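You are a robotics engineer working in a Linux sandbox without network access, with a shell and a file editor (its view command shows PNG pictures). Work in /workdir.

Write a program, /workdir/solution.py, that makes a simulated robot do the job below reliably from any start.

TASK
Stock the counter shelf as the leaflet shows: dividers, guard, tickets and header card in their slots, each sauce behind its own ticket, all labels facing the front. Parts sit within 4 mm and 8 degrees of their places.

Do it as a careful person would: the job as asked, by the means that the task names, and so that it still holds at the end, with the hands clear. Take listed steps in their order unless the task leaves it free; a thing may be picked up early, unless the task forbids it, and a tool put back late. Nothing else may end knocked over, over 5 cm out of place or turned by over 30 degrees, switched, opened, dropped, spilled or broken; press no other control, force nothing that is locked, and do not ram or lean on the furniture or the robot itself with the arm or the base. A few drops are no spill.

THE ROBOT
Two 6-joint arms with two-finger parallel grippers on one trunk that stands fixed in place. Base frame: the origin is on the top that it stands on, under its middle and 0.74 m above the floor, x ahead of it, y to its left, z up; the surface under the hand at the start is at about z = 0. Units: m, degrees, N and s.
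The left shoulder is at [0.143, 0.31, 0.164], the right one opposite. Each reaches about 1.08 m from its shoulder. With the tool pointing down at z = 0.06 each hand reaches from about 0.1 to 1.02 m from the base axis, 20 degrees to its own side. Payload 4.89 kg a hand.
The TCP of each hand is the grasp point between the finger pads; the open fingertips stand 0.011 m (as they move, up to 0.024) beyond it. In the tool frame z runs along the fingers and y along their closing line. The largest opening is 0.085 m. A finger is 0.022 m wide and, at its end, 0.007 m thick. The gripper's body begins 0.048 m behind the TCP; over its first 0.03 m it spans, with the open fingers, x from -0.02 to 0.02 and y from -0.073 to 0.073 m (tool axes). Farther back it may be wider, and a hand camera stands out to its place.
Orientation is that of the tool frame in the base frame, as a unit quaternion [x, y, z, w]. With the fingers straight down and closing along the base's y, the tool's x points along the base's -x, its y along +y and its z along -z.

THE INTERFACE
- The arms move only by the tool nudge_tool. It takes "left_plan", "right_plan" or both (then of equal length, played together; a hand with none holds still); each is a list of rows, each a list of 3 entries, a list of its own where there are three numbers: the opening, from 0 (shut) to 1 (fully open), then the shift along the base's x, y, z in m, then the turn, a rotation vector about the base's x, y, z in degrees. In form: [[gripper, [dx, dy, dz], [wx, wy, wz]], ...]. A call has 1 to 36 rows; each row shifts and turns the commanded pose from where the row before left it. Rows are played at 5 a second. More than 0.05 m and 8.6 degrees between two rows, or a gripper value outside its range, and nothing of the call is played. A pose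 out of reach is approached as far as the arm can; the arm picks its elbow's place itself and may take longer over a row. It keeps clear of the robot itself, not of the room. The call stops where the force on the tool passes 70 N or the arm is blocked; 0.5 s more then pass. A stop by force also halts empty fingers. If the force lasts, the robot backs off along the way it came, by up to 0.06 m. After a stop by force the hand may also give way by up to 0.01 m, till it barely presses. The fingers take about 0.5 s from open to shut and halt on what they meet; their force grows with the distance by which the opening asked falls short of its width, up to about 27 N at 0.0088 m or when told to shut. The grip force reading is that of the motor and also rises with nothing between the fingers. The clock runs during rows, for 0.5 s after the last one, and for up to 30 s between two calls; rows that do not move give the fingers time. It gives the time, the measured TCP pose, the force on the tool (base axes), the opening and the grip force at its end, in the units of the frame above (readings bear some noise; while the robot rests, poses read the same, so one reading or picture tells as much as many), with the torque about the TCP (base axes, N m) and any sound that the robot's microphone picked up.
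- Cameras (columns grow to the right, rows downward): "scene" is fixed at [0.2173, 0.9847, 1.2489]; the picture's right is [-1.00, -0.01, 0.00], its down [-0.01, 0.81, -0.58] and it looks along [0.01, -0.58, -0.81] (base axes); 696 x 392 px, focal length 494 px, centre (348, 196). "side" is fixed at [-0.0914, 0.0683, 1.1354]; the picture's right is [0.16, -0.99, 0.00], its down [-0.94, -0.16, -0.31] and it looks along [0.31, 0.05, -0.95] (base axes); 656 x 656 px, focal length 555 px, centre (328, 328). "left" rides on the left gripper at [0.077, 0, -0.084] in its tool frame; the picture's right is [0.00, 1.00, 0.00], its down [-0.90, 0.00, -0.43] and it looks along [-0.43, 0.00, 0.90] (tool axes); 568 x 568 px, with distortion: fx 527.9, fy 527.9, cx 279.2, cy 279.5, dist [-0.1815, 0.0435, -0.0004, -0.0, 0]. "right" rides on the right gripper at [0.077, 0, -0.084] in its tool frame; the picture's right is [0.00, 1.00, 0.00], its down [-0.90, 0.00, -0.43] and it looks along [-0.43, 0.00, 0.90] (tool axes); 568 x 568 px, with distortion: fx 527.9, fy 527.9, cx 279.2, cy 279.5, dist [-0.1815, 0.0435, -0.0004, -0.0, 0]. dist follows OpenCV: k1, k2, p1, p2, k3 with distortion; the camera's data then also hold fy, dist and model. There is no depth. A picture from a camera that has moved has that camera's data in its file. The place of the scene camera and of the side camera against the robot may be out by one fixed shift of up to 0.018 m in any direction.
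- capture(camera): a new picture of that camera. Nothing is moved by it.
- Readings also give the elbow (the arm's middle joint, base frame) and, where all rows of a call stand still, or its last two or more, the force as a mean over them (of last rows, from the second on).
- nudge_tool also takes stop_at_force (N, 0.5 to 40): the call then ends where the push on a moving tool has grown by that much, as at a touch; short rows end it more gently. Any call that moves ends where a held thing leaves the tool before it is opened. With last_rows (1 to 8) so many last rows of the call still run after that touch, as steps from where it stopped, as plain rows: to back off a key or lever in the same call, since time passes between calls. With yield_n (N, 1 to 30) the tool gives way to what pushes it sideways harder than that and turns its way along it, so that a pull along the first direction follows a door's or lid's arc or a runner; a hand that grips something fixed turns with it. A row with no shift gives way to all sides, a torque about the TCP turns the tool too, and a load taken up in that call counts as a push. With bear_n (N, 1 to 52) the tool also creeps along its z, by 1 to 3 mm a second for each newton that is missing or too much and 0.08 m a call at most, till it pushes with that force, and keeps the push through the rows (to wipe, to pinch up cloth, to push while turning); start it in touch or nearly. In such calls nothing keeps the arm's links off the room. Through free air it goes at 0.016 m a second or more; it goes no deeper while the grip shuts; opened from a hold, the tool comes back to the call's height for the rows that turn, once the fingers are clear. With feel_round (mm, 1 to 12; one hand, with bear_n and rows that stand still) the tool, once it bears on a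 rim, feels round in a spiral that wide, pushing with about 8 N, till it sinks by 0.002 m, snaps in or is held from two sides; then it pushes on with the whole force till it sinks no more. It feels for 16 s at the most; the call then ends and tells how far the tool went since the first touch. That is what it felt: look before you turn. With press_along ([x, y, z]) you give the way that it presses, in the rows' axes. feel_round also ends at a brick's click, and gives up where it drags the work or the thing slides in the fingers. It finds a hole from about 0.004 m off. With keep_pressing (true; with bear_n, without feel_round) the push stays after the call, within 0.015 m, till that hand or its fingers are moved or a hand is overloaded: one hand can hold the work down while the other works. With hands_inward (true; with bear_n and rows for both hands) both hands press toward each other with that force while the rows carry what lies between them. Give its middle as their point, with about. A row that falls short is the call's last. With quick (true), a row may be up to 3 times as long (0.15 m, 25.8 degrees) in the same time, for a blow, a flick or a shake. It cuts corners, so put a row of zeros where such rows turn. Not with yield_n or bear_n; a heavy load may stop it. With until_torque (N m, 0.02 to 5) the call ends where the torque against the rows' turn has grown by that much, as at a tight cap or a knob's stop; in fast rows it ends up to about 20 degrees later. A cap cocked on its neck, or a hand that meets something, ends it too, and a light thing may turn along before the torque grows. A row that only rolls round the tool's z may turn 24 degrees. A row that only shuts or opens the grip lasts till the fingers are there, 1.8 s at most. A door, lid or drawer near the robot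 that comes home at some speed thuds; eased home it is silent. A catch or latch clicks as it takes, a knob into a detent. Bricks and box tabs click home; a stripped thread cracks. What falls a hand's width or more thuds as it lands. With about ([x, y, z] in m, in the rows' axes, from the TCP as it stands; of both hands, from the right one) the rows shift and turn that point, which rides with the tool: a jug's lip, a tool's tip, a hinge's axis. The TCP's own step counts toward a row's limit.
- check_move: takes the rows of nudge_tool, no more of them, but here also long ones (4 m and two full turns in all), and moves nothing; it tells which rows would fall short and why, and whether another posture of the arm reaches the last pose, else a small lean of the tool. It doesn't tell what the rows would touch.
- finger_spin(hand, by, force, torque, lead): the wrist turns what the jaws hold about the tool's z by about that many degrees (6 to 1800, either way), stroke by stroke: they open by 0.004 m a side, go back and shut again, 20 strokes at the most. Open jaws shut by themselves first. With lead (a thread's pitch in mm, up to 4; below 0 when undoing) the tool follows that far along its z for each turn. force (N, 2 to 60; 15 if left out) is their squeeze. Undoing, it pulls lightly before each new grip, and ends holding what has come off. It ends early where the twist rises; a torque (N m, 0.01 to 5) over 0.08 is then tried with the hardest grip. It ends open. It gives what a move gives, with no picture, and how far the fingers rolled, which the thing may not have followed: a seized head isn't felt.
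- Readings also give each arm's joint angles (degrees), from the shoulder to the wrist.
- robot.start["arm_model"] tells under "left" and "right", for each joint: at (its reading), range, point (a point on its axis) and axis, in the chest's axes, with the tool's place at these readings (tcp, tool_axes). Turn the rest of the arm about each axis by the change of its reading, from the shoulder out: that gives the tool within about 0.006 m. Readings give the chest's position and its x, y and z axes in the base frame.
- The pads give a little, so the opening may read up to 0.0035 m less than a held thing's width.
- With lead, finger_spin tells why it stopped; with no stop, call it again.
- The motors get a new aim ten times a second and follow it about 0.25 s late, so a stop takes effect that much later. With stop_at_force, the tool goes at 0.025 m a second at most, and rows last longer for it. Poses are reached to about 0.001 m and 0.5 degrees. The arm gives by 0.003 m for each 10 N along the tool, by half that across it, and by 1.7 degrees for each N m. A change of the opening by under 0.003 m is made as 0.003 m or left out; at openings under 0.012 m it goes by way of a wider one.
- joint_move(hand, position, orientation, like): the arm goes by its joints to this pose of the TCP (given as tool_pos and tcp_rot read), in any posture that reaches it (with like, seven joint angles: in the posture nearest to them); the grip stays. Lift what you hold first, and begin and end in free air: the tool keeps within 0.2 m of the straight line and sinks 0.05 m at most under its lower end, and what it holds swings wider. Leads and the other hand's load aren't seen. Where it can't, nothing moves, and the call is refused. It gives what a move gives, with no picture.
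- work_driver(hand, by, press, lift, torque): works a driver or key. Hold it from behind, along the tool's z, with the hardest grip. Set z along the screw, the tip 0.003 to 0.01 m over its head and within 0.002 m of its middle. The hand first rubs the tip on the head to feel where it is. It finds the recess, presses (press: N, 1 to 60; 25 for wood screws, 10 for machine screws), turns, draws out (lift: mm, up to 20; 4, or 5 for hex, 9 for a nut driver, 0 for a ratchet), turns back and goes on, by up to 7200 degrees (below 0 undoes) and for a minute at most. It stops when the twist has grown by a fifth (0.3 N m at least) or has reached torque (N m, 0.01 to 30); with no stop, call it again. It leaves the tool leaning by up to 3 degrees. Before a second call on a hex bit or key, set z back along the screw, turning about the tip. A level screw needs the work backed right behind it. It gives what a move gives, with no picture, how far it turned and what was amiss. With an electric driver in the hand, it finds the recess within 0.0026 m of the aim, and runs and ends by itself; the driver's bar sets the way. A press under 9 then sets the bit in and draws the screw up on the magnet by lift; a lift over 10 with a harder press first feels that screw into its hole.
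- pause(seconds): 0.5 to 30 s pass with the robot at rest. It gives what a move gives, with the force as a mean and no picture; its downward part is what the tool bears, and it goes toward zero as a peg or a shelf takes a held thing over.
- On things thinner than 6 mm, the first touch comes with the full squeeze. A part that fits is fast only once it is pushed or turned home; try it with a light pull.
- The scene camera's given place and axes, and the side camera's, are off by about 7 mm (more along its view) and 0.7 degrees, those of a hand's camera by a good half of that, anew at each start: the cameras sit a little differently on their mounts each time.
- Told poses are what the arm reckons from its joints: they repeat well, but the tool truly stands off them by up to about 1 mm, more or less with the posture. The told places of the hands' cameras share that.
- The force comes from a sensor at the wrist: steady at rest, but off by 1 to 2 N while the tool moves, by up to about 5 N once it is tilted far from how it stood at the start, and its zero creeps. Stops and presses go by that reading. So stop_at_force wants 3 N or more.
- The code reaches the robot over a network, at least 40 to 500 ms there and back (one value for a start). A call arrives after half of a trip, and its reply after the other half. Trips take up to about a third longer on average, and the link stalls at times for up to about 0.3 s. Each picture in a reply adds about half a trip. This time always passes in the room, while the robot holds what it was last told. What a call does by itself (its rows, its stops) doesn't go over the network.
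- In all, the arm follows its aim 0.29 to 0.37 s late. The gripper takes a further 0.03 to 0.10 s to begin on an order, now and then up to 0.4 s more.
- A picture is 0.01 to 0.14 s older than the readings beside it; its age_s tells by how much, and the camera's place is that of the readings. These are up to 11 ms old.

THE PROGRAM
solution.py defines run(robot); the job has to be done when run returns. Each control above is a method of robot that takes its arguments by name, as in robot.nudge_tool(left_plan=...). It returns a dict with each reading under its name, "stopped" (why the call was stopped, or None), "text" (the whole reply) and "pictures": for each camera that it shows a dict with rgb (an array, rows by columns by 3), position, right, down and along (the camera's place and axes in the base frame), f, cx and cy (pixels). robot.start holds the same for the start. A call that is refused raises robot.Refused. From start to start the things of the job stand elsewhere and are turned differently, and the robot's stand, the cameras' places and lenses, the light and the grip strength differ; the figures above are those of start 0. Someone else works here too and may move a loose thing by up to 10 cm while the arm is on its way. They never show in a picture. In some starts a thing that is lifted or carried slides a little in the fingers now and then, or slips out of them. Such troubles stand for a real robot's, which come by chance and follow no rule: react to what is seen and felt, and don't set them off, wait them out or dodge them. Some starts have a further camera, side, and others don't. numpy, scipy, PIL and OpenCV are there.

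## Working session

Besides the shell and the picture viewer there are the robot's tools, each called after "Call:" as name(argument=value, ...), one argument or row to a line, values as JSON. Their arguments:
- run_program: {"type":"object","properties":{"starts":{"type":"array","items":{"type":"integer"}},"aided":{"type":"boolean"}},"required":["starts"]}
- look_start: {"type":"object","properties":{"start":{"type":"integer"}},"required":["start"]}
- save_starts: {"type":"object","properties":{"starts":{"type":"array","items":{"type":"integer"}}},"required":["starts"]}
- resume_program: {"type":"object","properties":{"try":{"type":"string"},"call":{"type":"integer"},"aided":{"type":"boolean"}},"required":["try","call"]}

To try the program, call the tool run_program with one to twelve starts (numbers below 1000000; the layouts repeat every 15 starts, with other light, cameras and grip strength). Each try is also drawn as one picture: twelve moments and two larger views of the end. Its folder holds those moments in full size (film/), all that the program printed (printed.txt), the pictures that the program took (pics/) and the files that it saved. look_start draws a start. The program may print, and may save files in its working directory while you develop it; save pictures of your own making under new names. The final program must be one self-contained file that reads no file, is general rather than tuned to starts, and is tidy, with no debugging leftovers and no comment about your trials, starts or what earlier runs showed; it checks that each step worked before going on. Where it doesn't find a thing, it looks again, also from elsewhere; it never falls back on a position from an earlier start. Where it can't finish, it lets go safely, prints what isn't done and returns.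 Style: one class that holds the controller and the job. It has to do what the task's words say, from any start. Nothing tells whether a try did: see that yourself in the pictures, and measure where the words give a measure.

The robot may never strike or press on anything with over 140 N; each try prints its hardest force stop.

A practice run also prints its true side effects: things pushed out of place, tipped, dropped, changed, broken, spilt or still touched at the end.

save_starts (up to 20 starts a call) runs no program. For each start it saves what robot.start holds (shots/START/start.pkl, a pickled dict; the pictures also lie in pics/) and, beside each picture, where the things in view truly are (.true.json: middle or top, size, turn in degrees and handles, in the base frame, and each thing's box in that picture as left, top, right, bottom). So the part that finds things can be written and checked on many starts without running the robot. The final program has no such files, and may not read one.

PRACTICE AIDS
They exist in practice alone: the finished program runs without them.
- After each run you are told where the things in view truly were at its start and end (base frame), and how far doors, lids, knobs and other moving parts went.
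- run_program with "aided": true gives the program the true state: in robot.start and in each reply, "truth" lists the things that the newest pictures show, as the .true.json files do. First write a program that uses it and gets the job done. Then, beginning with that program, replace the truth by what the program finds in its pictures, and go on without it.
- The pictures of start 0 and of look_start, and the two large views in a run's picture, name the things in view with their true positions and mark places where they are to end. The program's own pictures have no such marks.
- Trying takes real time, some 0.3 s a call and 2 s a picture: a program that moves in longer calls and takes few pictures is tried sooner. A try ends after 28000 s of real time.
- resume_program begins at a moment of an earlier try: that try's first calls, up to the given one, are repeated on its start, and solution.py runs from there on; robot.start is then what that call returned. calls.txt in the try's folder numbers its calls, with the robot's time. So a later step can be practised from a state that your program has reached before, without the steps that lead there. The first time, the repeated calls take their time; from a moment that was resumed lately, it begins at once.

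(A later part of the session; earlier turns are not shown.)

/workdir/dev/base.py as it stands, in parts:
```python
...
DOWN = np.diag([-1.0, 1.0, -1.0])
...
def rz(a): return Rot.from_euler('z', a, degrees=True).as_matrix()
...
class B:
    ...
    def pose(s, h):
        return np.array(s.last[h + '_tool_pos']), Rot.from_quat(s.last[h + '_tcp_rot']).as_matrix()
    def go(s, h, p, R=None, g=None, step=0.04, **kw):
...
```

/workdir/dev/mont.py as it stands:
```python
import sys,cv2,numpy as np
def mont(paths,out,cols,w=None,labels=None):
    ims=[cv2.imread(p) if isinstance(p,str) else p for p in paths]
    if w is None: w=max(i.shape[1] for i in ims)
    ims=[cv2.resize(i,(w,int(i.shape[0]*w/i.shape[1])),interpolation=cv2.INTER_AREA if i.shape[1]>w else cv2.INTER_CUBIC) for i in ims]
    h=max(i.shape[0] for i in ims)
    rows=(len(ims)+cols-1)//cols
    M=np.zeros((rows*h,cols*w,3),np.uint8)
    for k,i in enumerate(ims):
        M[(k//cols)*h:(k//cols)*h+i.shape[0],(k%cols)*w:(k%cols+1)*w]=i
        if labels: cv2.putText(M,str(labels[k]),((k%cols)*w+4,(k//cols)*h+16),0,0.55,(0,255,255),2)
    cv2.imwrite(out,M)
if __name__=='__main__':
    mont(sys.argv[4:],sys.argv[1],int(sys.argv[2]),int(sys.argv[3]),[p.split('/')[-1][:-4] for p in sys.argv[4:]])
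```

```bash
cd /workdir; cut -c1-520 runs/006_start6/printed.txt | awk 'NR<28 || NR>50'
```

```text
left go [0.45 0.5  0.35] err [-0.4 -0.1  0.1] [-0.23 -0.11  0.  ] F [-0.2, 0.2, -0.3] q [-31.4, -16.0, 0.0, 103.2, 87.1, 89.8, -31.5] t 2.6 []
right [ 0.4 -0.3  0.1] every row is in reach
{'stopped': None, 'every row is in reach': '', 'pictures': {}}
60 0.28 right [ 0.2   -0.178  0.04 ] every row is in reach
60 0.28 right [ 0.2   -0.178  0.15 ] every row is in reach
60 0.25 right [ 0.185 -0.203  0.04 ] every row is in reach
60 0.25 right [ 0.185 -0.203  0.15 ] every row is in reach
60 0.23 right [ 0.175 -0.221  0.04 ] right hand would fall short: row 2 (row 2: the arm would meet the robot's body; short by 0.015 m and 0.0 degrees; no clear posture reaches the last pose from here; it does with the tool turned by [0.0, -15.0, 0.0] degrees about the base axes)
60 0.23 right [ 0.175 -0.221  0.15 ] every row is in reach
60 0.21 right [ 0.165 -0.238  0.04 ] right hand would fall short: row 2 (row 2: the arm would meet the robot's body; short by 0.049 m and 0.0 degrees; no clear posture reaches the last pose from here; it does with the tool turned by [0.0, -15.0, 0.0] degrees about the base axes)
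60 0.21 right [ 0.165 -0.238  0.15 ] every row is in reach
60 0.19 right [ 0.155 -0.255  0.04 ] right hand would fall short: row 2 (row 2: the arm would meet the robot's body; short by 0.078 m and 0.0 degrees; no clear posture reaches the last pose from here; it does with the tool turned by [0.0, -15.0, 0.0] degrees about the base axes)
60 0.19 right [ 0.155 -0.255  0.15 ] right hand would fall short: row 2 (row 2: the arm would meet the robot's body; short by 0.034 m and 0.0 degrees; no clear posture reaches the last pose from here; it does with the tool turned by [-11.0, -11.0, 0.0] degrees about the base axes)
60 0.17 right [ 0.145 -0.273  0.04 ] right hand would fall short: row 2 (row 2: the arm would meet the robot's body; short by 0.101 m and 0.0 degrees; no clear posture reaches the last pose from here; it does with the tool turned by [-11.0, -11.0, 0.0] degrees about the base axes)
60 0.17 right [ 0.145 -0.273  0.15 ] right hand would fall short: row 2 (row 2: the arm would meet the robot's body; short by 0.063 m and 0.0 degrees; no clear posture reaches the last pose from here; it does with the tool turned by [-15.0, 0.0, 0.0] degrees about the base axes)
25 0.28 right [ 0.314 -0.302  0.04 ] every row is in reach
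25 0.28 right [ 0.314 -0.302  0.15 ] every row is in reach
25 0.25 right [ 0.287 -0.314  0.04 ] every row is in reach
25 0.25 right [ 0.287 -0.314  0.15 ] every row is in reach
25 0.23 right [ 0.268 -0.323  0.04 ] right hand would fall short: row 2 (row 2: the arm would meet the robot's body; short by 0.009 m and 0.0 degrees; no clear posture reaches the last pose from here; it does with the tool turned by [0.0, -15.0, 0.0] degrees about the base axes)
25 0.23 right [ 0.268 -0.323  0.15 ] every row is in reach
25 0.21 right [ 0.25  -0.331  0.04 ] right hand would fall short: row 2 (row 2: the arm would meet the robot's body; short by 0.031 m and 0.0 degrees; no clear posture reaches the last pose from here; it does with the tool turned by [-11.0, -11.0, 0.0] degrees about the base axes)
25 0.21 right [ 0.25  -0.331  0.15 ] every row is in reach
25 0.19 right [ 0.232 -0.34   0.04 ] right hand would fall short: row 2 (row 2: the arm would meet the robot's body; short by 0.052 m and 0.0 degrees; no clear posture reaches the last pose from here; it does with the tool turned by [-11.0, -11.0, 0.0] degrees about the base axes)
25 0.19 right [ 0.232 -0.34   0.15 ] right hand would fall short: row 2 (row 2: the arm would meet the robot's body; short by 0.019 m and 0.0 degrees; no clear posture reaches the last pose from here; it does with the tool turned by [-11.0, -11.0, 0.0] degrees about the base axes)
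25 0.17 right [ 0.214 -0.348  0.04 ] right hand would fall short: row 2 (row 2: the arm would meet the robot's body; short by 0.073 m and 0.0 degrees; no clear posture reaches the last pose from here; it does with the tool turned by [-11.0, 11.0, 0.0] degrees about the base axes)
25 0.17 right [ 0.214 -0.348  0.15 ] right hand would fall short: row 2 (row 2: the arm would meet the robot's body; short by 0.04 m and 0.0 degrees; no clear posture reaches the last pose from here; it does with the tool turned by [-15.0, 0.0, 0.0] degrees about the base axes)
-25 0.17 right [ 0.214 -0.492  0.15 ] right hand would fall short: row 2 (row 2: the arm would meet the robot's body; short by 0.029 m and 0.0 degrees; no clear posture reaches the last pose from here; it does with the tool turned by [0.0, 15.0, 0.0] degrees about the base axes)
{'stopped': None, 'right hand would fall short': "row 2 (row 2: the arm would meet the robot's body; short by 0.029 m and 0.0 degrees; no clear posture reaches the last pose from here; it does with the tool turned by [0.0, 15.0, 0.0] degrees about the base axes)", 'pictures': {}}
left [ 0.179 -0.451  0.045] left hand would fall short: row 2, 3 (row 2: the arm would meet the other arm; short by 0.095 m and 0.0 degrees; no clear posture reaches the last pose from here)
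left [ 0.179 -0.451  0.045] left hand would fall short: row 2, 3 (row 2: the arm would meet the other arm; short by 0.095 m and 0.0 degrees; no clear posture reaches the last pose from here)
left [ 0.156 -0.371  0.045] left hand would fall short: row 2, 3 (row 2: the arm would meet the other arm; short by 0.127 m and 0.0 degrees; no clear posture reaches the last pose from here)
left [ 0.156 -0.371  0.045] left hand would fall short: row 2, 3 (row 2: the arm would meet the other arm; short by 0.127 m and 0.0 degrees; no clear posture reaches the last pose from here)
left [ 0.07  -0.212  0.045] left hand would fall short: row 2, 3 (row 2: the arm would meet the other arm; short by 0.089 m and 0.0 degrees; no clear posture reaches the last pose from here)
left [ 0.07  -0.212  0.045] left hand would fall short: row 2, 3 (row 2: the arm would meet the other arm; short by 0.075 m and 0.0 degrees; no clear posture reaches the last pose from here)
left [ 0.2   -0.438  0.045] left hand would fall short: row 2, 3 (row 2: the arm would meet the other arm; short by 0.051 m and 0.0 degrees; no clear posture reaches the last pose from here)
left [ 0.2   -0.438  0.045] left hand would fall short: row 2, 3 (row 2: the arm would meet the other arm; short by 0.053 m and 0.0 degrees; no clear posture reaches the last pose from here)
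right go [ 0.3  -0.75  0.4 ] err [-0.1 -0.2  0.5] [ 0.26 -0.02  0.1 ] F [0.0, 0.4, -0.1] q [-73.2, -13.7, 0.0, 94.0, 80.1, 89.9, -13.4] t 31.3 []
right go [-0.1  -0.85  0.4 ] err [-1.6  0.7  1. ] [-0.02  0.26 -0.1 ] F [0.0, -0.4, -0.6] q [-127.5, -6.7, 0.0, 88.4, 81.8, 90.2, -7.4] t 34.6 []
right go [-0.35 -0.7   0.4 ] err [ 1.  -0.1 -0.2] [ 0.04 -0.23 -0.08] F [-0.2, 0.3, 0.0] q [-161.3, -1.4, 0.0, 83.6, 82.0, 90.0, -1.1] t 37.4 []
left [ 0.179 -0.451  0.045] left hand would fall short: row 2, 3 (row 2: the arm would meet the other arm; short by 0.083 m and 0.0 degrees; no clear posture reaches the last pose from here)
left [ 0.179 -0.451  0.045] left hand would fall short: row 2, 3 (row 2: the arm would meet the other arm; short by 0.083 m and 0.0 degrees; no clear posture reaches the last pose from here)
left [ 0.156 -0.371  0.045] left hand would fall short: row 2, 3 (row 2: the arm would meet the other arm; short by 0.036 m and 0.0 degrees; no clear posture reaches the last pose from here)
left [ 0.156 -0.371  0.045] left hand would fall short: row 2, 3 (row 2: the arm would meet the other arm; short by 0.036 m and 0.0 degrees; no clear posture reaches the last pose from here)
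left [ 0.07  -0.212  0.045] every row is in reach
left [ 0.07  -0.212  0.045] every row is in reach
left [ 0.2   -0.438  0.045] left hand would fall short: row 2, 3 (row 2: the arm would meet the other arm; short by 0.051 m and 0.0 degrees; no clear posture reaches the last pose from here)
left [ 0.2   -0.438  0.045] left hand would fall short: row 2, 3 (row 2: the arm would meet the other arm; short by 0.051 m and 0.0 degrees; no clear posture reaches the last pose from here)
```

View /workdir/runs/006_start6/film.png

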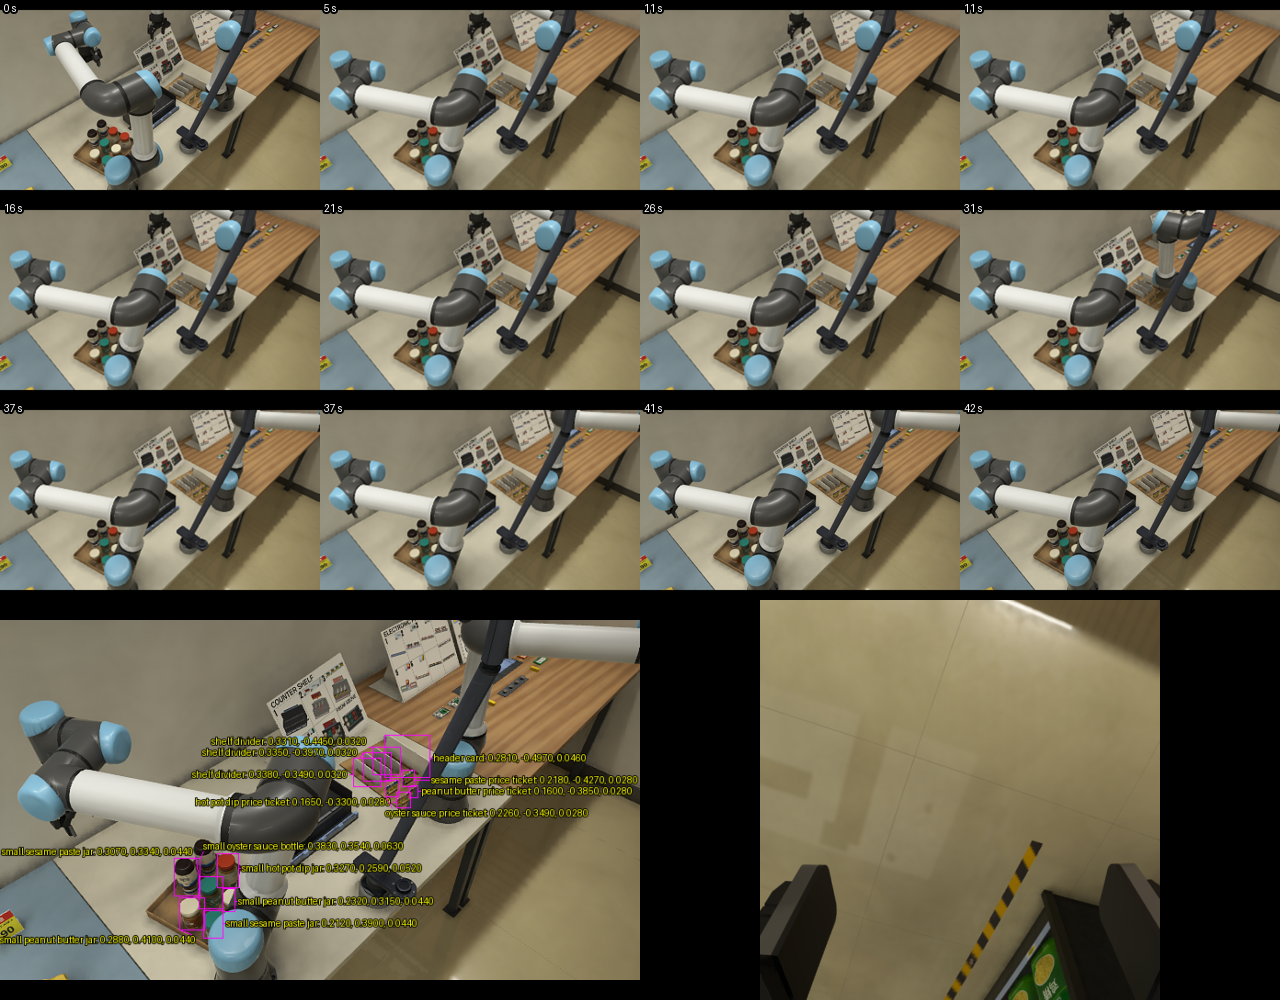

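```bash
cd /workdir; ls runs/006_start6/pics runs/006_start6/film; python3 dev/mont.py dev/m0.png 2 800 runs/006_start6/pics/*side.png runs/006_start6/pics/*scene.png
```

```text
runs/006_start6/film:
00_0s.png
01_5s.png
02_11s.png
03_11s.png
04_16s.png
05_21s.png
06_26s.png
07_31s.png
08_37s.png
09_37s.png
10_41s.png
11_42s.png

runs/006_start6/pics:
000_left.json
000_left.png
000_right.json
000_right.png
000_scene.json
000_scene.png
000_side.json
000_side.png
077_scene.json
077_scene.png
078_side.json
078_side.png
```

View /workdir/dev/m0.png

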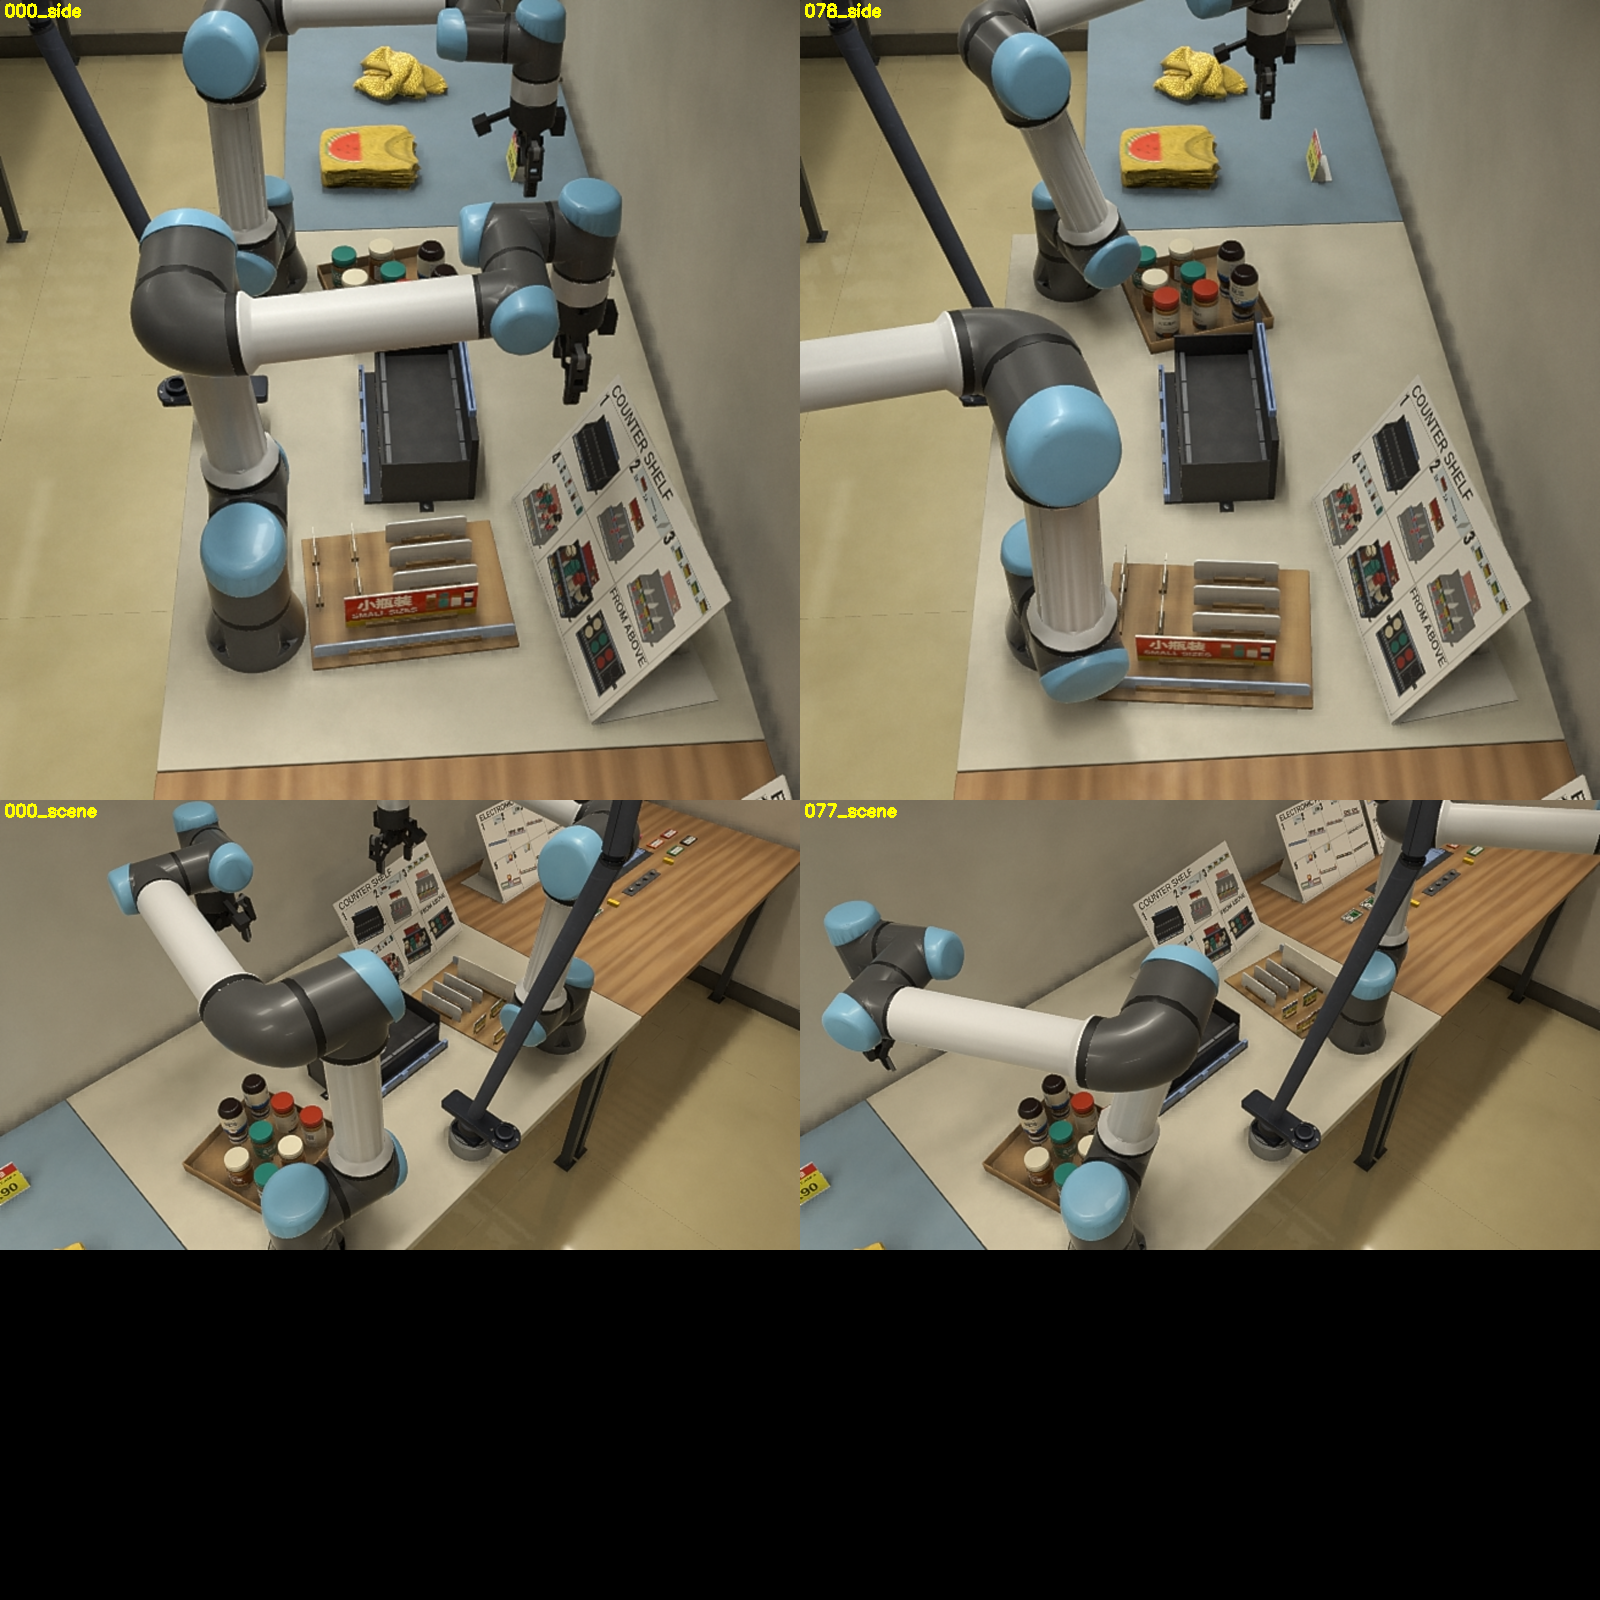

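```bash
cd /workdir; cat runs/006_start6/calls.txt | sed -n '56,66p'; python3 - <<'E'
import sys,cv2,glob;sys.path.insert(0,'dev')
from mont import mont
f=sorted(glob.glob('runs/006_start6/film/*.png'))
print(cv2.imread(f[0]).shape)
mont([cv2.imread(f[i])[90:260,330:560] for i in (0,2,5,6,7,8)],'dev/m0.png',3,600,[f[i][-9:] for i in (0,2,5,6,7,8)])
E
```

```text
56 26.7 s check_move
57 27.1 s check_move
58 27.6 s check_move
59 31.3 s nudge_tool
60 34.6 s nudge_tool
61 37.4 s nudge_tool
62 37.8 s check_move
63 38.3 s check_move
64 38.7 s check_move
65 39.1 s check_move
66 39.5 s check_move
(400, 640, 3)
```

View /workdir/dev/m0.png

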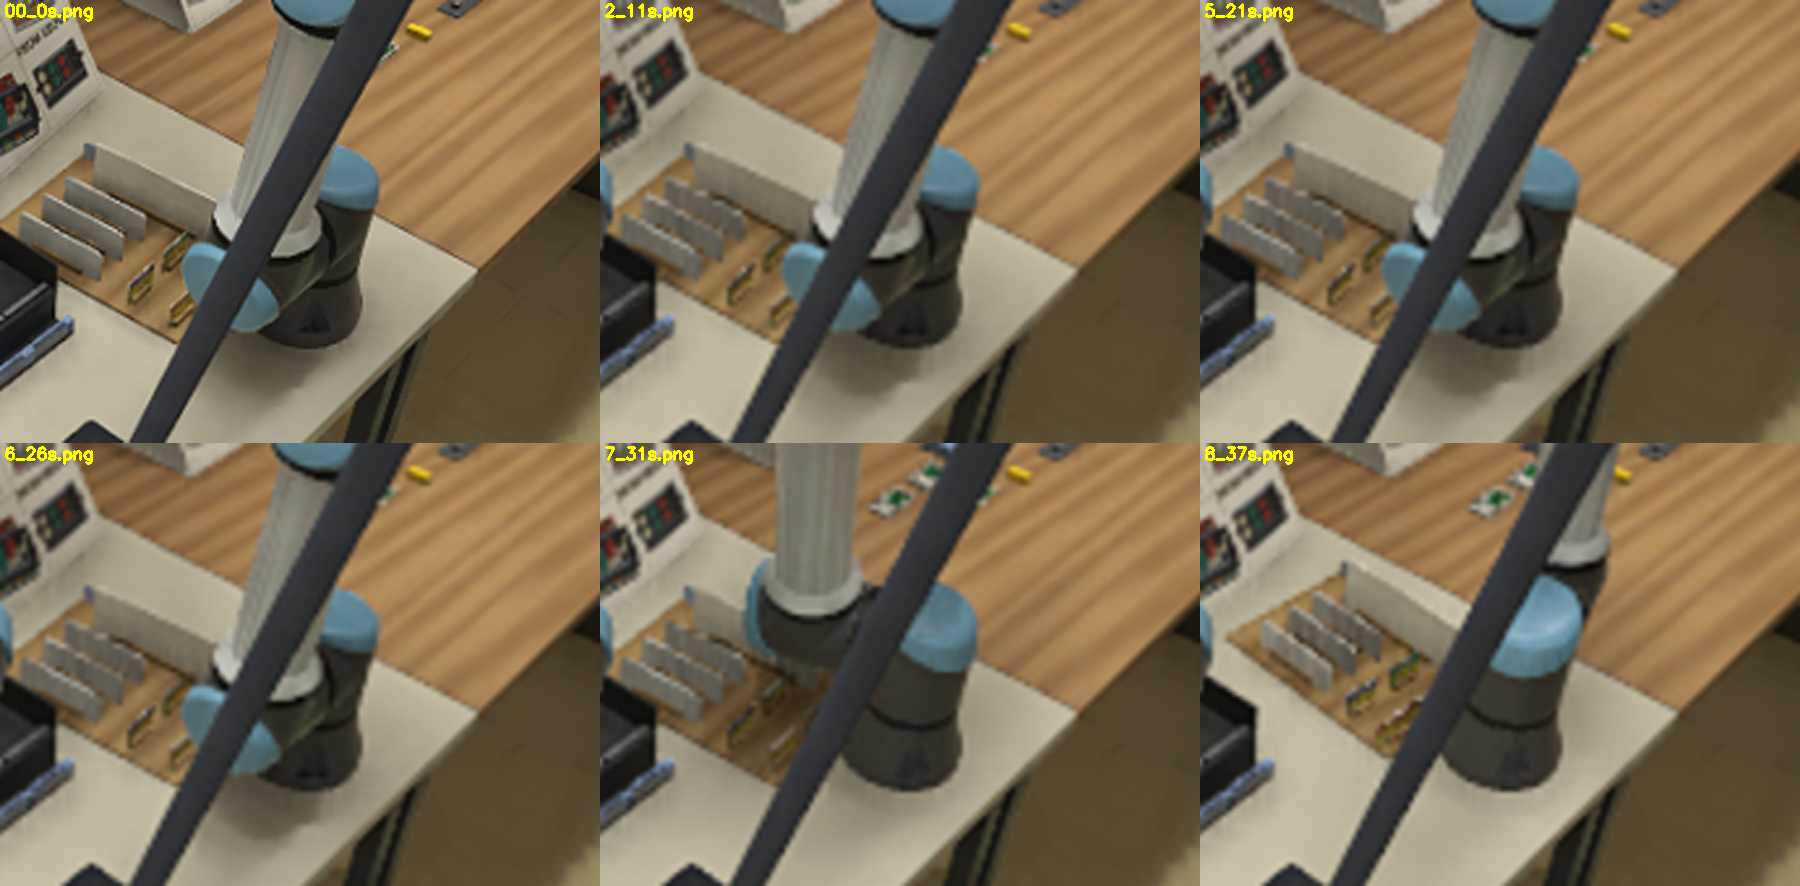

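```bash
cd /workdir; cat dev/base.py > solution.py; cat >> solution.py <<'E'
def run(robot):
    b = B(robot)
    print(robot.start['truth'][4]['centre'])
    def swing(h, angs, names):
        base=np.array([0.06,0.42 if h=='left' else -0.42,0])
        for a in angs:
            off=0.127*(1 if h=='right' else -1)
            p,R=b.pose(h)
            q=base+rz(a)@np.array([0.45,off,0.4])
            p0,R0=b.pose(h); d=q-p0; w=Rot.from_matrix(rz(a)@DOWN@R0.T).as_rotvec(degrees=True)
            n=int(max(1,np.ceil(np.linalg.norm(d)/0.03),np.ceil(np.linalg.norm(w)/8)))
            r=b.last=robot.nudge_tool(**{h+'_plan':[[1.0,(d/n).tolist(),(w/n).tolist()]]*n})
            print(h,r[h+'_joint angles'][:2],r['stopped'],[(t['centre'],t['yaw'],t['tilt']) for t in r['truth'] if t['name'] in names])
    b.go('left', [0.45, 0.5, 0.35], DOWN)
    swing('right',[-10,-25,-40,-50,-60]+list(range(-63,-115,-3))+[-125,-140,-160],['header card','peanut butter price ticket','front guard'])
    swing('left',list(range(30,130,4)),['small sesame paste jar'])
E
```

```text
(no output)
```

Call:
run_program(
  starts=[6],
  aided=true,
)

```text
start 6: the program ran to its end; ended at 80 s after 52 calls; force stops 0; side effects: small sesame is still touched; picture: runs/007_start6/film.png
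truly, at the start (base frame, m): shelf divider middle [0.328, -0.267, 0.032], turned 4.0 degrees; shelf divider middle [0.332, -0.315, 0.032], turned 4.0 degrees; shelf divider middle [0.336, -0.363, 0.032], turned 4.0 degrees; front guard middle [0.298, -0.465, 0.022], turned 4.0 degrees; header card middle [0.295, -0.42, 0.046], turned 4.0 degrees; peanut butter price ticket middle [0.156, -0.371, 0.028], turned -86.0 degrees; sesame paste price ticket middle [0.217, -0.366, 0.028], turned -86.0 degrees; hot pot dip price ticket middle [0.15, -0.293, 0.028], turned -86.0 degrees; oyster sauce price ticket middle [0.212, -0.288, 0.028], turned -86.0 degrees; small sesame paste jar middle [0.212, 0.39, 0.044], turned -25.0 degrees; small peanut butter jar middle [0.232, 0.315, 0.044], turned -110.0 degrees; small hot pot dip jar middle [0.252, 0.239, 0.052], turned 0.0 degrees; small peanut butter jar middle [0.288, 0.41, 0.044], turned -155.0 degrees; small sesame paste jar middle [0.307, 0.334, 0.044], turned -95.0 degrees; small hot pot dip jar middle [0.327, 0.259, 0.052], turned -60.0 degrees; small oyster sauce bottle middle [0.383, 0.354, 0.063], turned -130.0 degrees
truly, at the end (base frame, m): shelf divider middle [0.325, -0.271, 0.032], turned 5.0 degrees; shelf divider middle [0.329, -0.319, 0.032], turned 5.0 degrees; shelf divider middle [0.334, -0.367, 0.032], turned 5.0 degrees; front guard middle [0.299, -0.47, 0.022], turned 6.0 degrees; header card middle [0.29, -0.455, 0.032], turned 4.0 degrees; peanut butter price ticket middle [0.154, -0.377, 0.028], turned -85.0 degrees; sesame paste price ticket middle [0.216, -0.372, 0.028], turned -85.0 degrees; hot pot dip price ticket middle [0.147, -0.3, 0.028], turned -85.0 degrees; oyster sauce price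 ticket middle [0.209, -0.294, 0.028], turned -85.0 degrees; small sesame paste jar middle [0.192, 0.554, 0.047], turned -36.0 degrees; small peanut butter jar middle [0.201, 0.452, 0.044], turned -121.0 degrees; small hot pot dip jar middle [0.19, 0.379, 0.052], turned -15.0 degrees; small peanut butter jar middle [0.269, 0.535, 0.044], turned -170.0 degrees; small sesame paste jar middle [0.269, 0.457, 0.044], turned -110.0 degrees; small hot pot dip jar middle [0.268, 0.379, 0.052], turned -75.0 degrees; small oyster sauce bottle middle [0.347, 0.457, 0.063], turned -145.0 degrees
30.9, -5.3] None [([0.212, 0.39, 0.044], -25.0, 0), ([0.307, 0.334, 0.044], -95.0, 0)]
left [-35.0, -5.5] None [([0.212, 0.39, 0.044], -25.0, 0), ([0.307, 0.334, 0.044], -95.0, 0)]
left [-38.9, -5.4] None [([0.212, 0.39, 0.044], -25.0, 0), ([0.307, 0.334, 0.044], -95.0, 0)]
left [-43.0, -5.4] None [([0.212, 0.39, 0.044], -25.0, 0), ([0.307, 0.334, 0.044], -95.0, 0)]
left [-46.8, -5.4] None [([0.212, 0.39, 0.044], -25.0, 0), ([0.307, 0.334, 0.044], -95.0, 0)]
left [-50.8, -5.5] None [([0.212, 0.39, 0.044], -25.0, 0), ([0.307, 0.334, 0.044], -95.0, 0)]
left [-54.9, -5.3] None [([0.212, 0.39, 0.044], -25.0, 0), ([0.307, 0.334, 0.044], -95.0, 0)]
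left [-58.9, -5.4] None [([0.214, 0.395, 0.044], -24.0, 0), ([0.307, 0.334, 0.044], -95.0, 0)]
left [-63.0, -5.4] None [([0.215, 0.406, 0.044], -21.0, 0), ([0.307, 0.334, 0.044], -95.0, 0)]
left [-66.8, -5.4] None [([0.217, 0.415, 0.044], -20.0, 0), ([0.307, 0.338, 0.044], -96.0, 0)]
left [-71.0, -5.4] None [([0.219, 0.425, 0.044], -21.0, 0), ([0.307, 0.346, 0.044], -98.0, 0)]
left [-74.9, -5.4] None [([0.221, 0.435, 0.044], -23.0, 0), ([0.306, 0.353, 0.044], -99.0, 0)]
left [-78.7, -5.5] None [([0.222, 0.444, 0.044], -24.0, 0), ([0.306, 0.36, 0.044], -100.0, 0)]
left [-82.9, -5.5] None [([0.222, 0.455, 0.044], -26.0, 0), ([0.304, 0.369, 0.044], -102.0, 0)]
left [-86.9, -5.5] None [([0.222, 0.464, 0.044], -27.0, 0), ([0.302, 0.376, 0.044], -103.0, 0)]
left [-90.9, -5.1] None [([0.221, 0.474, 0.044], -29.0, 1), ([0.299, 0.384, 0.044], -104.0, 0)]
left [-94.8, -5.6] None [([0.22, 0.484, 0.044], -30.0, 2), ([0.298, 0.394, 0.044], -105.0, 0)]
left [-98.8, -5.3] None [([0.218, 0.493, 0.044], -31.0, 2), ([0.295, 0.402, 0.044], -106.0, 0)]
left [-102.9, -5.3] None [([0.215, 0.504, 0.045], -31.0, 3), ([0.292, 0.412, 0.044], -106.0, 0)]
left [-107.0, -5.4] None [([0.211, 0.514, 0.045], -31.0, 3), ([0.288, 0.422, 0.044], -106.0, 0)]
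left [-111.0, -5.5] None [([0.206, 0.524, 0.045], -31.0, 4), ([0.284, 0.432, 0.044], -106.0, 0)]
left [-114.8, -5.4] None [([0.202, 0.533, 0.045], -31.0, 5), ([0.28, 0.442, 0.044], -106.0, 0)]
left [-118.8, -5.3] None [([0.197, 0.543, 0.046], -32.0, 7), ([0.276, 0.45, 0.044], -107.0, 0)]
left [-122.9, -5.4] None [([0.193, 0.551, 0.047], -35.0, 10), ([0.27, 0.456, 0.044], -109.0, 0)]
left [-124.5, -5.5] stopped in row 2 (left hand): the arm was blocked (upper arm on something outside); the commanded pose is now the measured one [([0.192, 0.554, 0.047], -36.0, 11), ([0.269, 0.457, 0.044], -110.0, 0)]
```

```bash
cd /workdir; cut -c1-220 runs/007_start6/printed.txt
```

```text
[0.295, -0.42, 0.046]
left go [0.45 0.5  0.35] err [-0.6 -0.2 -0.3] [-0.23 -0.11  0.  ] F [-0.4, -0.1, -0.4] q [-31.4, -16.1, 0.0, 103.3, 87.2, 89.8, -31.5] t 2.6 []
right [-11.0, -5.3] None [([0.298, -0.465, 0.022], 4.0, 0), ([0.295, -0.42, 0.046], 4.0, 0), ([0.156, -0.371, 0.028], -86.0, 0)]
right [-25.7, -5.5] None [([0.298, -0.465, 0.022], 4.0, 0), ([0.295, -0.42, 0.046], 4.0, 0), ([0.156, -0.371, 0.028], -86.0, 0)]
right [-40.9, -5.5] None [([0.298, -0.465, 0.022], 4.0, 0), ([0.295, -0.42, 0.046], 4.0, 0), ([0.156, -0.371, 0.028], -86.0, 0)]
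right [-51.1, -5.5] None [([0.298, -0.465, 0.022], 4.0, 0), ([0.295, -0.42, 0.046], 4.0, 0), ([0.156, -0.371, 0.028], -86.0, 0)]
right [-60.8, -5.4] None [([0.298, -0.465, 0.022], 4.0, 0), ([0.295, -0.42, 0.046], 4.0, 0), ([0.156, -0.371, 0.028], -86.0, 0)]
right [-64.0, -5.5] None [([0.298, -0.465, 0.022], 4.0, 0), ([0.295, -0.42, 0.046], 4.0, 0), ([0.156, -0.371, 0.028], -86.0, 0)]
right [-66.7, -5.1] None [([0.298, -0.465, 0.022], 4.0, 0), ([0.295, -0.42, 0.046], 4.0, 0), ([0.156, -0.371, 0.028], -86.0, 0)]
right [-69.9, -5.5] None [([0.298, -0.465, 0.022], 4.0, 0), ([0.295, -0.42, 0.046], 4.0, 0), ([0.156, -0.371, 0.028], -86.0, 0)]
right [-72.9, -5.5] None [([0.298, -0.465, 0.022], 4.0, 0), ([0.295, -0.42, 0.046], 4.0, 0), ([0.156, -0.371, 0.028], -86.0, 0)]
right [-75.9, -5.5] None [([0.298, -0.465, 0.022], 4.0, 0), ([0.295, -0.42, 0.046], 4.0, 0), ([0.156, -0.371, 0.028], -86.0, 0)]
right [-78.9, -5.3] None [([0.298, -0.465, 0.022], 4.0, 0), ([0.295, -0.42, 0.046], 4.0, 0), ([0.156, -0.371, 0.028], -86.0, 0)]
right [-81.8, -5.3] None [([0.298, -0.465, 0.022], 4.0, 0), ([0.295, -0.423, 0.046], 4.0, 5), ([0.156, -0.371, 0.028], -86.0, 0)]
right [-84.9, -5.6] None [([0.298, -0.465, 0.022], 4.0, 0), ([0.295, -0.425, 0.046], 4.0, 9), ([0.156, -0.371, 0.028], -86.0, 0)]
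right [-88.0, -5.5] None [([0.298, -0.467, 0.022], 5.0, 0), ([0.294, -0.429, 0.049], 5.0, 12), ([0.155, -0.373, 0.028], -85.0, 0)]
right [-90.8, -5.3] None [([0.299, -0.469, 0.022], 5.0, 0), ([0.292, -0.433, 0.053], 5.0, 15), ([0.155, -0.376, 0.028], -85.0, 0)]
right [-94.1, -5.4] None [([0.299, -0.47, 0.022], 6.0, 0), ([0.29, -0.436, 0.057], 5.0, 20), ([0.154, -0.377, 0.028], -85.0, 0)]
right [-96.9, -5.4] None [([0.299, -0.47, 0.022], 6.0, 0), ([0.288, -0.439, 0.061], 5.0, 25), ([0.154, -0.377, 0.028], -85.0, 0)]
right [-99.8, -5.4] None [([0.299, -0.47, 0.022], 6.0, 0), ([0.286, -0.441, 0.063], 5.0, 29), ([0.154, -0.377, 0.028], -85.0, 0)]
right [-102.9, -5.4] None [([0.299, -0.47, 0.022], 6.0, 0), ([0.285, -0.442, 0.065], 5.0, 31), ([0.154, -0.377, 0.028], -85.0, 0)]
right [-105.9, -5.4] None [([0.299, -0.47, 0.022], 6.0, 0), ([0.285, -0.444, 0.065], 5.0, 32), ([0.154, -0.377, 0.028], -85.0, 0)]
right [-109.0, -5.4] None [([0.299, -0.47, 0.022], 6.0, 0), ([0.286, -0.448, 0.063], 2.0, 33), ([0.154, -0.377, 0.028], -85.0, 0)]
right [-111.8, -5.4] None [([0.299, -0.47, 0.022], 6.0, 0), ([0.287, -0.45, 0.06], 0.0, 33), ([0.154, -0.377, 0.028], -85.0, 0)]
right [-114.9, -5.4] None [([0.299, -0.47, 0.022], 6.0, 0), ([0.288, -0.451, 0.059], 0.0, 34), ([0.154, -0.377, 0.028], -85.0, 0)]
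right [-126.0, -5.4] None [([0.299, -0.47, 0.022], 6.0, 0), ([0.29, -0.455, 0.032], 4.0, 72), ([0.154, -0.377, 0.028], -85.0, 0)]
right [-140.9, -5.4] None [([0.299, -0.47, 0.022], 6.0, 0), ([0.29, -0.455, 0.032], 4.0, 72), ([0.154, -0.377, 0.028], -85.0, 0)]
right [-161.0, -5.6] None [([0.299, -0.47, 0.022], 6.0, 0), ([0.29, -0.455, 0.032], 4.0, 72), ([0.154, -0.377, 0.028], -85.0, 0)]
left [-30.9, -5.3] None [([0.212, 0.39, 0.044], -25.0, 0), ([0.307, 0.334, 0.044], -95.0, 0)]
left [-35.0, -5.5] None [([0.212, 0.39, 0.044], -25.0, 0), ([0.307, 0.334, 0.044], -95.0, 0)]
left [-38.9, -5.4] None [([0.212, 0.39, 0.044], -25.0, 0), ([0.307, 0.334, 0.044], -95.0, 0)]
left [-43.0, -5.4] None [([0.212, 0.39, 0.044], -25.0, 0), ([0.307, 0.334, 0.044], -95.0, 0)]
left [-46.8, -5.4] None [([0.212, 0.39, 0.044], -25.0, 0), ([0.307, 0.334, 0.044], -95.0, 0)]
left [-50.8, -5.5] None [([0.212, 0.39, 0.044], -25.0, 0), ([0.307, 0.334, 0.044], -95.0, 0)]
left [-54.9, -5.3] None [([0.212, 0.39, 0.044], -25.0, 0), ([0.307, 0.334, 0.044], -95.0, 0)]
left [-58.9, -5.4] None [([0.214, 0.395, 0.044], -24.0, 0), ([0.307, 0.334, 0.044], -95.0, 0)]
left [-63.0, -5.4] None [([0.215, 0.406, 0.044], -21.0, 0), ([0.307, 0.334, 0.044], -95.0, 0)]
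left [-66.8, -5.4] None [([0.217, 0.415, 0.044], -20.0, 0), ([0.307, 0.338, 0.044], -96.0, 0)]
left [-71.0, -5.4] None [([0.219, 0.425, 0.044], -21.0, 0), ([0.307, 0.346, 0.044], -98.0, 0)]
left [-74.9, -5.4] None [([0.221, 0.435, 0.044], -23.0, 0), ([0.306, 0.353, 0.044], -99.0, 0)]
left [-78.7, -5.5] None [([0.222, 0.444, 0.044], -24.0, 0), ([0.306, 0.36, 0.044], -100.0, 0)]
left [-82.9, -5.5] None [([0.222, 0.455, 0.044], -26.0, 0), ([0.304, 0.369, 0.044], -102.0, 0)]
left [-86.9, -5.5] None [([0.222, 0.464, 0.044], -27.0, 0), ([0.302, 0.376, 0.044], -103.0, 0)]
left [-90.9, -5.1] None [([0.221, 0.474, 0.044], -29.0, 1), ([0.299, 0.384, 0.044], -104.0, 0)]
left [-94.8, -5.6] None [([0.22, 0.484, 0.044], -30.0, 2), ([0.298, 0.394, 0.044], -105.0, 0)]
left [-98.8, -5.3] None [([0.218, 0.493, 0.044], -31.0, 2), ([0.295, 0.402, 0.044], -106.0, 0)]
left [-102.9, -5.3] None [([0.215, 0.504, 0.045], -31.0, 3), ([0.292, 0.412, 0.044], -106.0, 0)]
left [-107.0, -5.4] None [([0.211, 0.514, 0.045], -31.0, 3), ([0.288, 0.422, 0.044], -106.0, 0)]
left [-111.0, -5.5] None [([0.206, 0.524, 0.045], -31.0, 4), ([0.284, 0.432, 0.044], -106.0, 0)]
left [-114.8, -5.4] None [([0.202, 0.533, 0.045], -31.0, 5), ([0.28, 0.442, 0.044], -106.0, 0)]
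left [-118.8, -5.3] None [([0.197, 0.543, 0.046], -32.0, 7), ([0.276, 0.45, 0.044], -107.0, 0)]
left [-122.9, -5.4] None [([0.193, 0.551, 0.047], -35.0, 10), ([0.27, 0.456, 0.044], -109.0, 0)]
left [-124.5, -5.5] stopped in row 2 (left hand): the arm was blocked (upper arm on something outside); the commanded pose is now the measured one [([0.192, 0.554, 0.047], -36.0, 11), ([0.269, 0.457, 0.044], -110.0, 0)]
```

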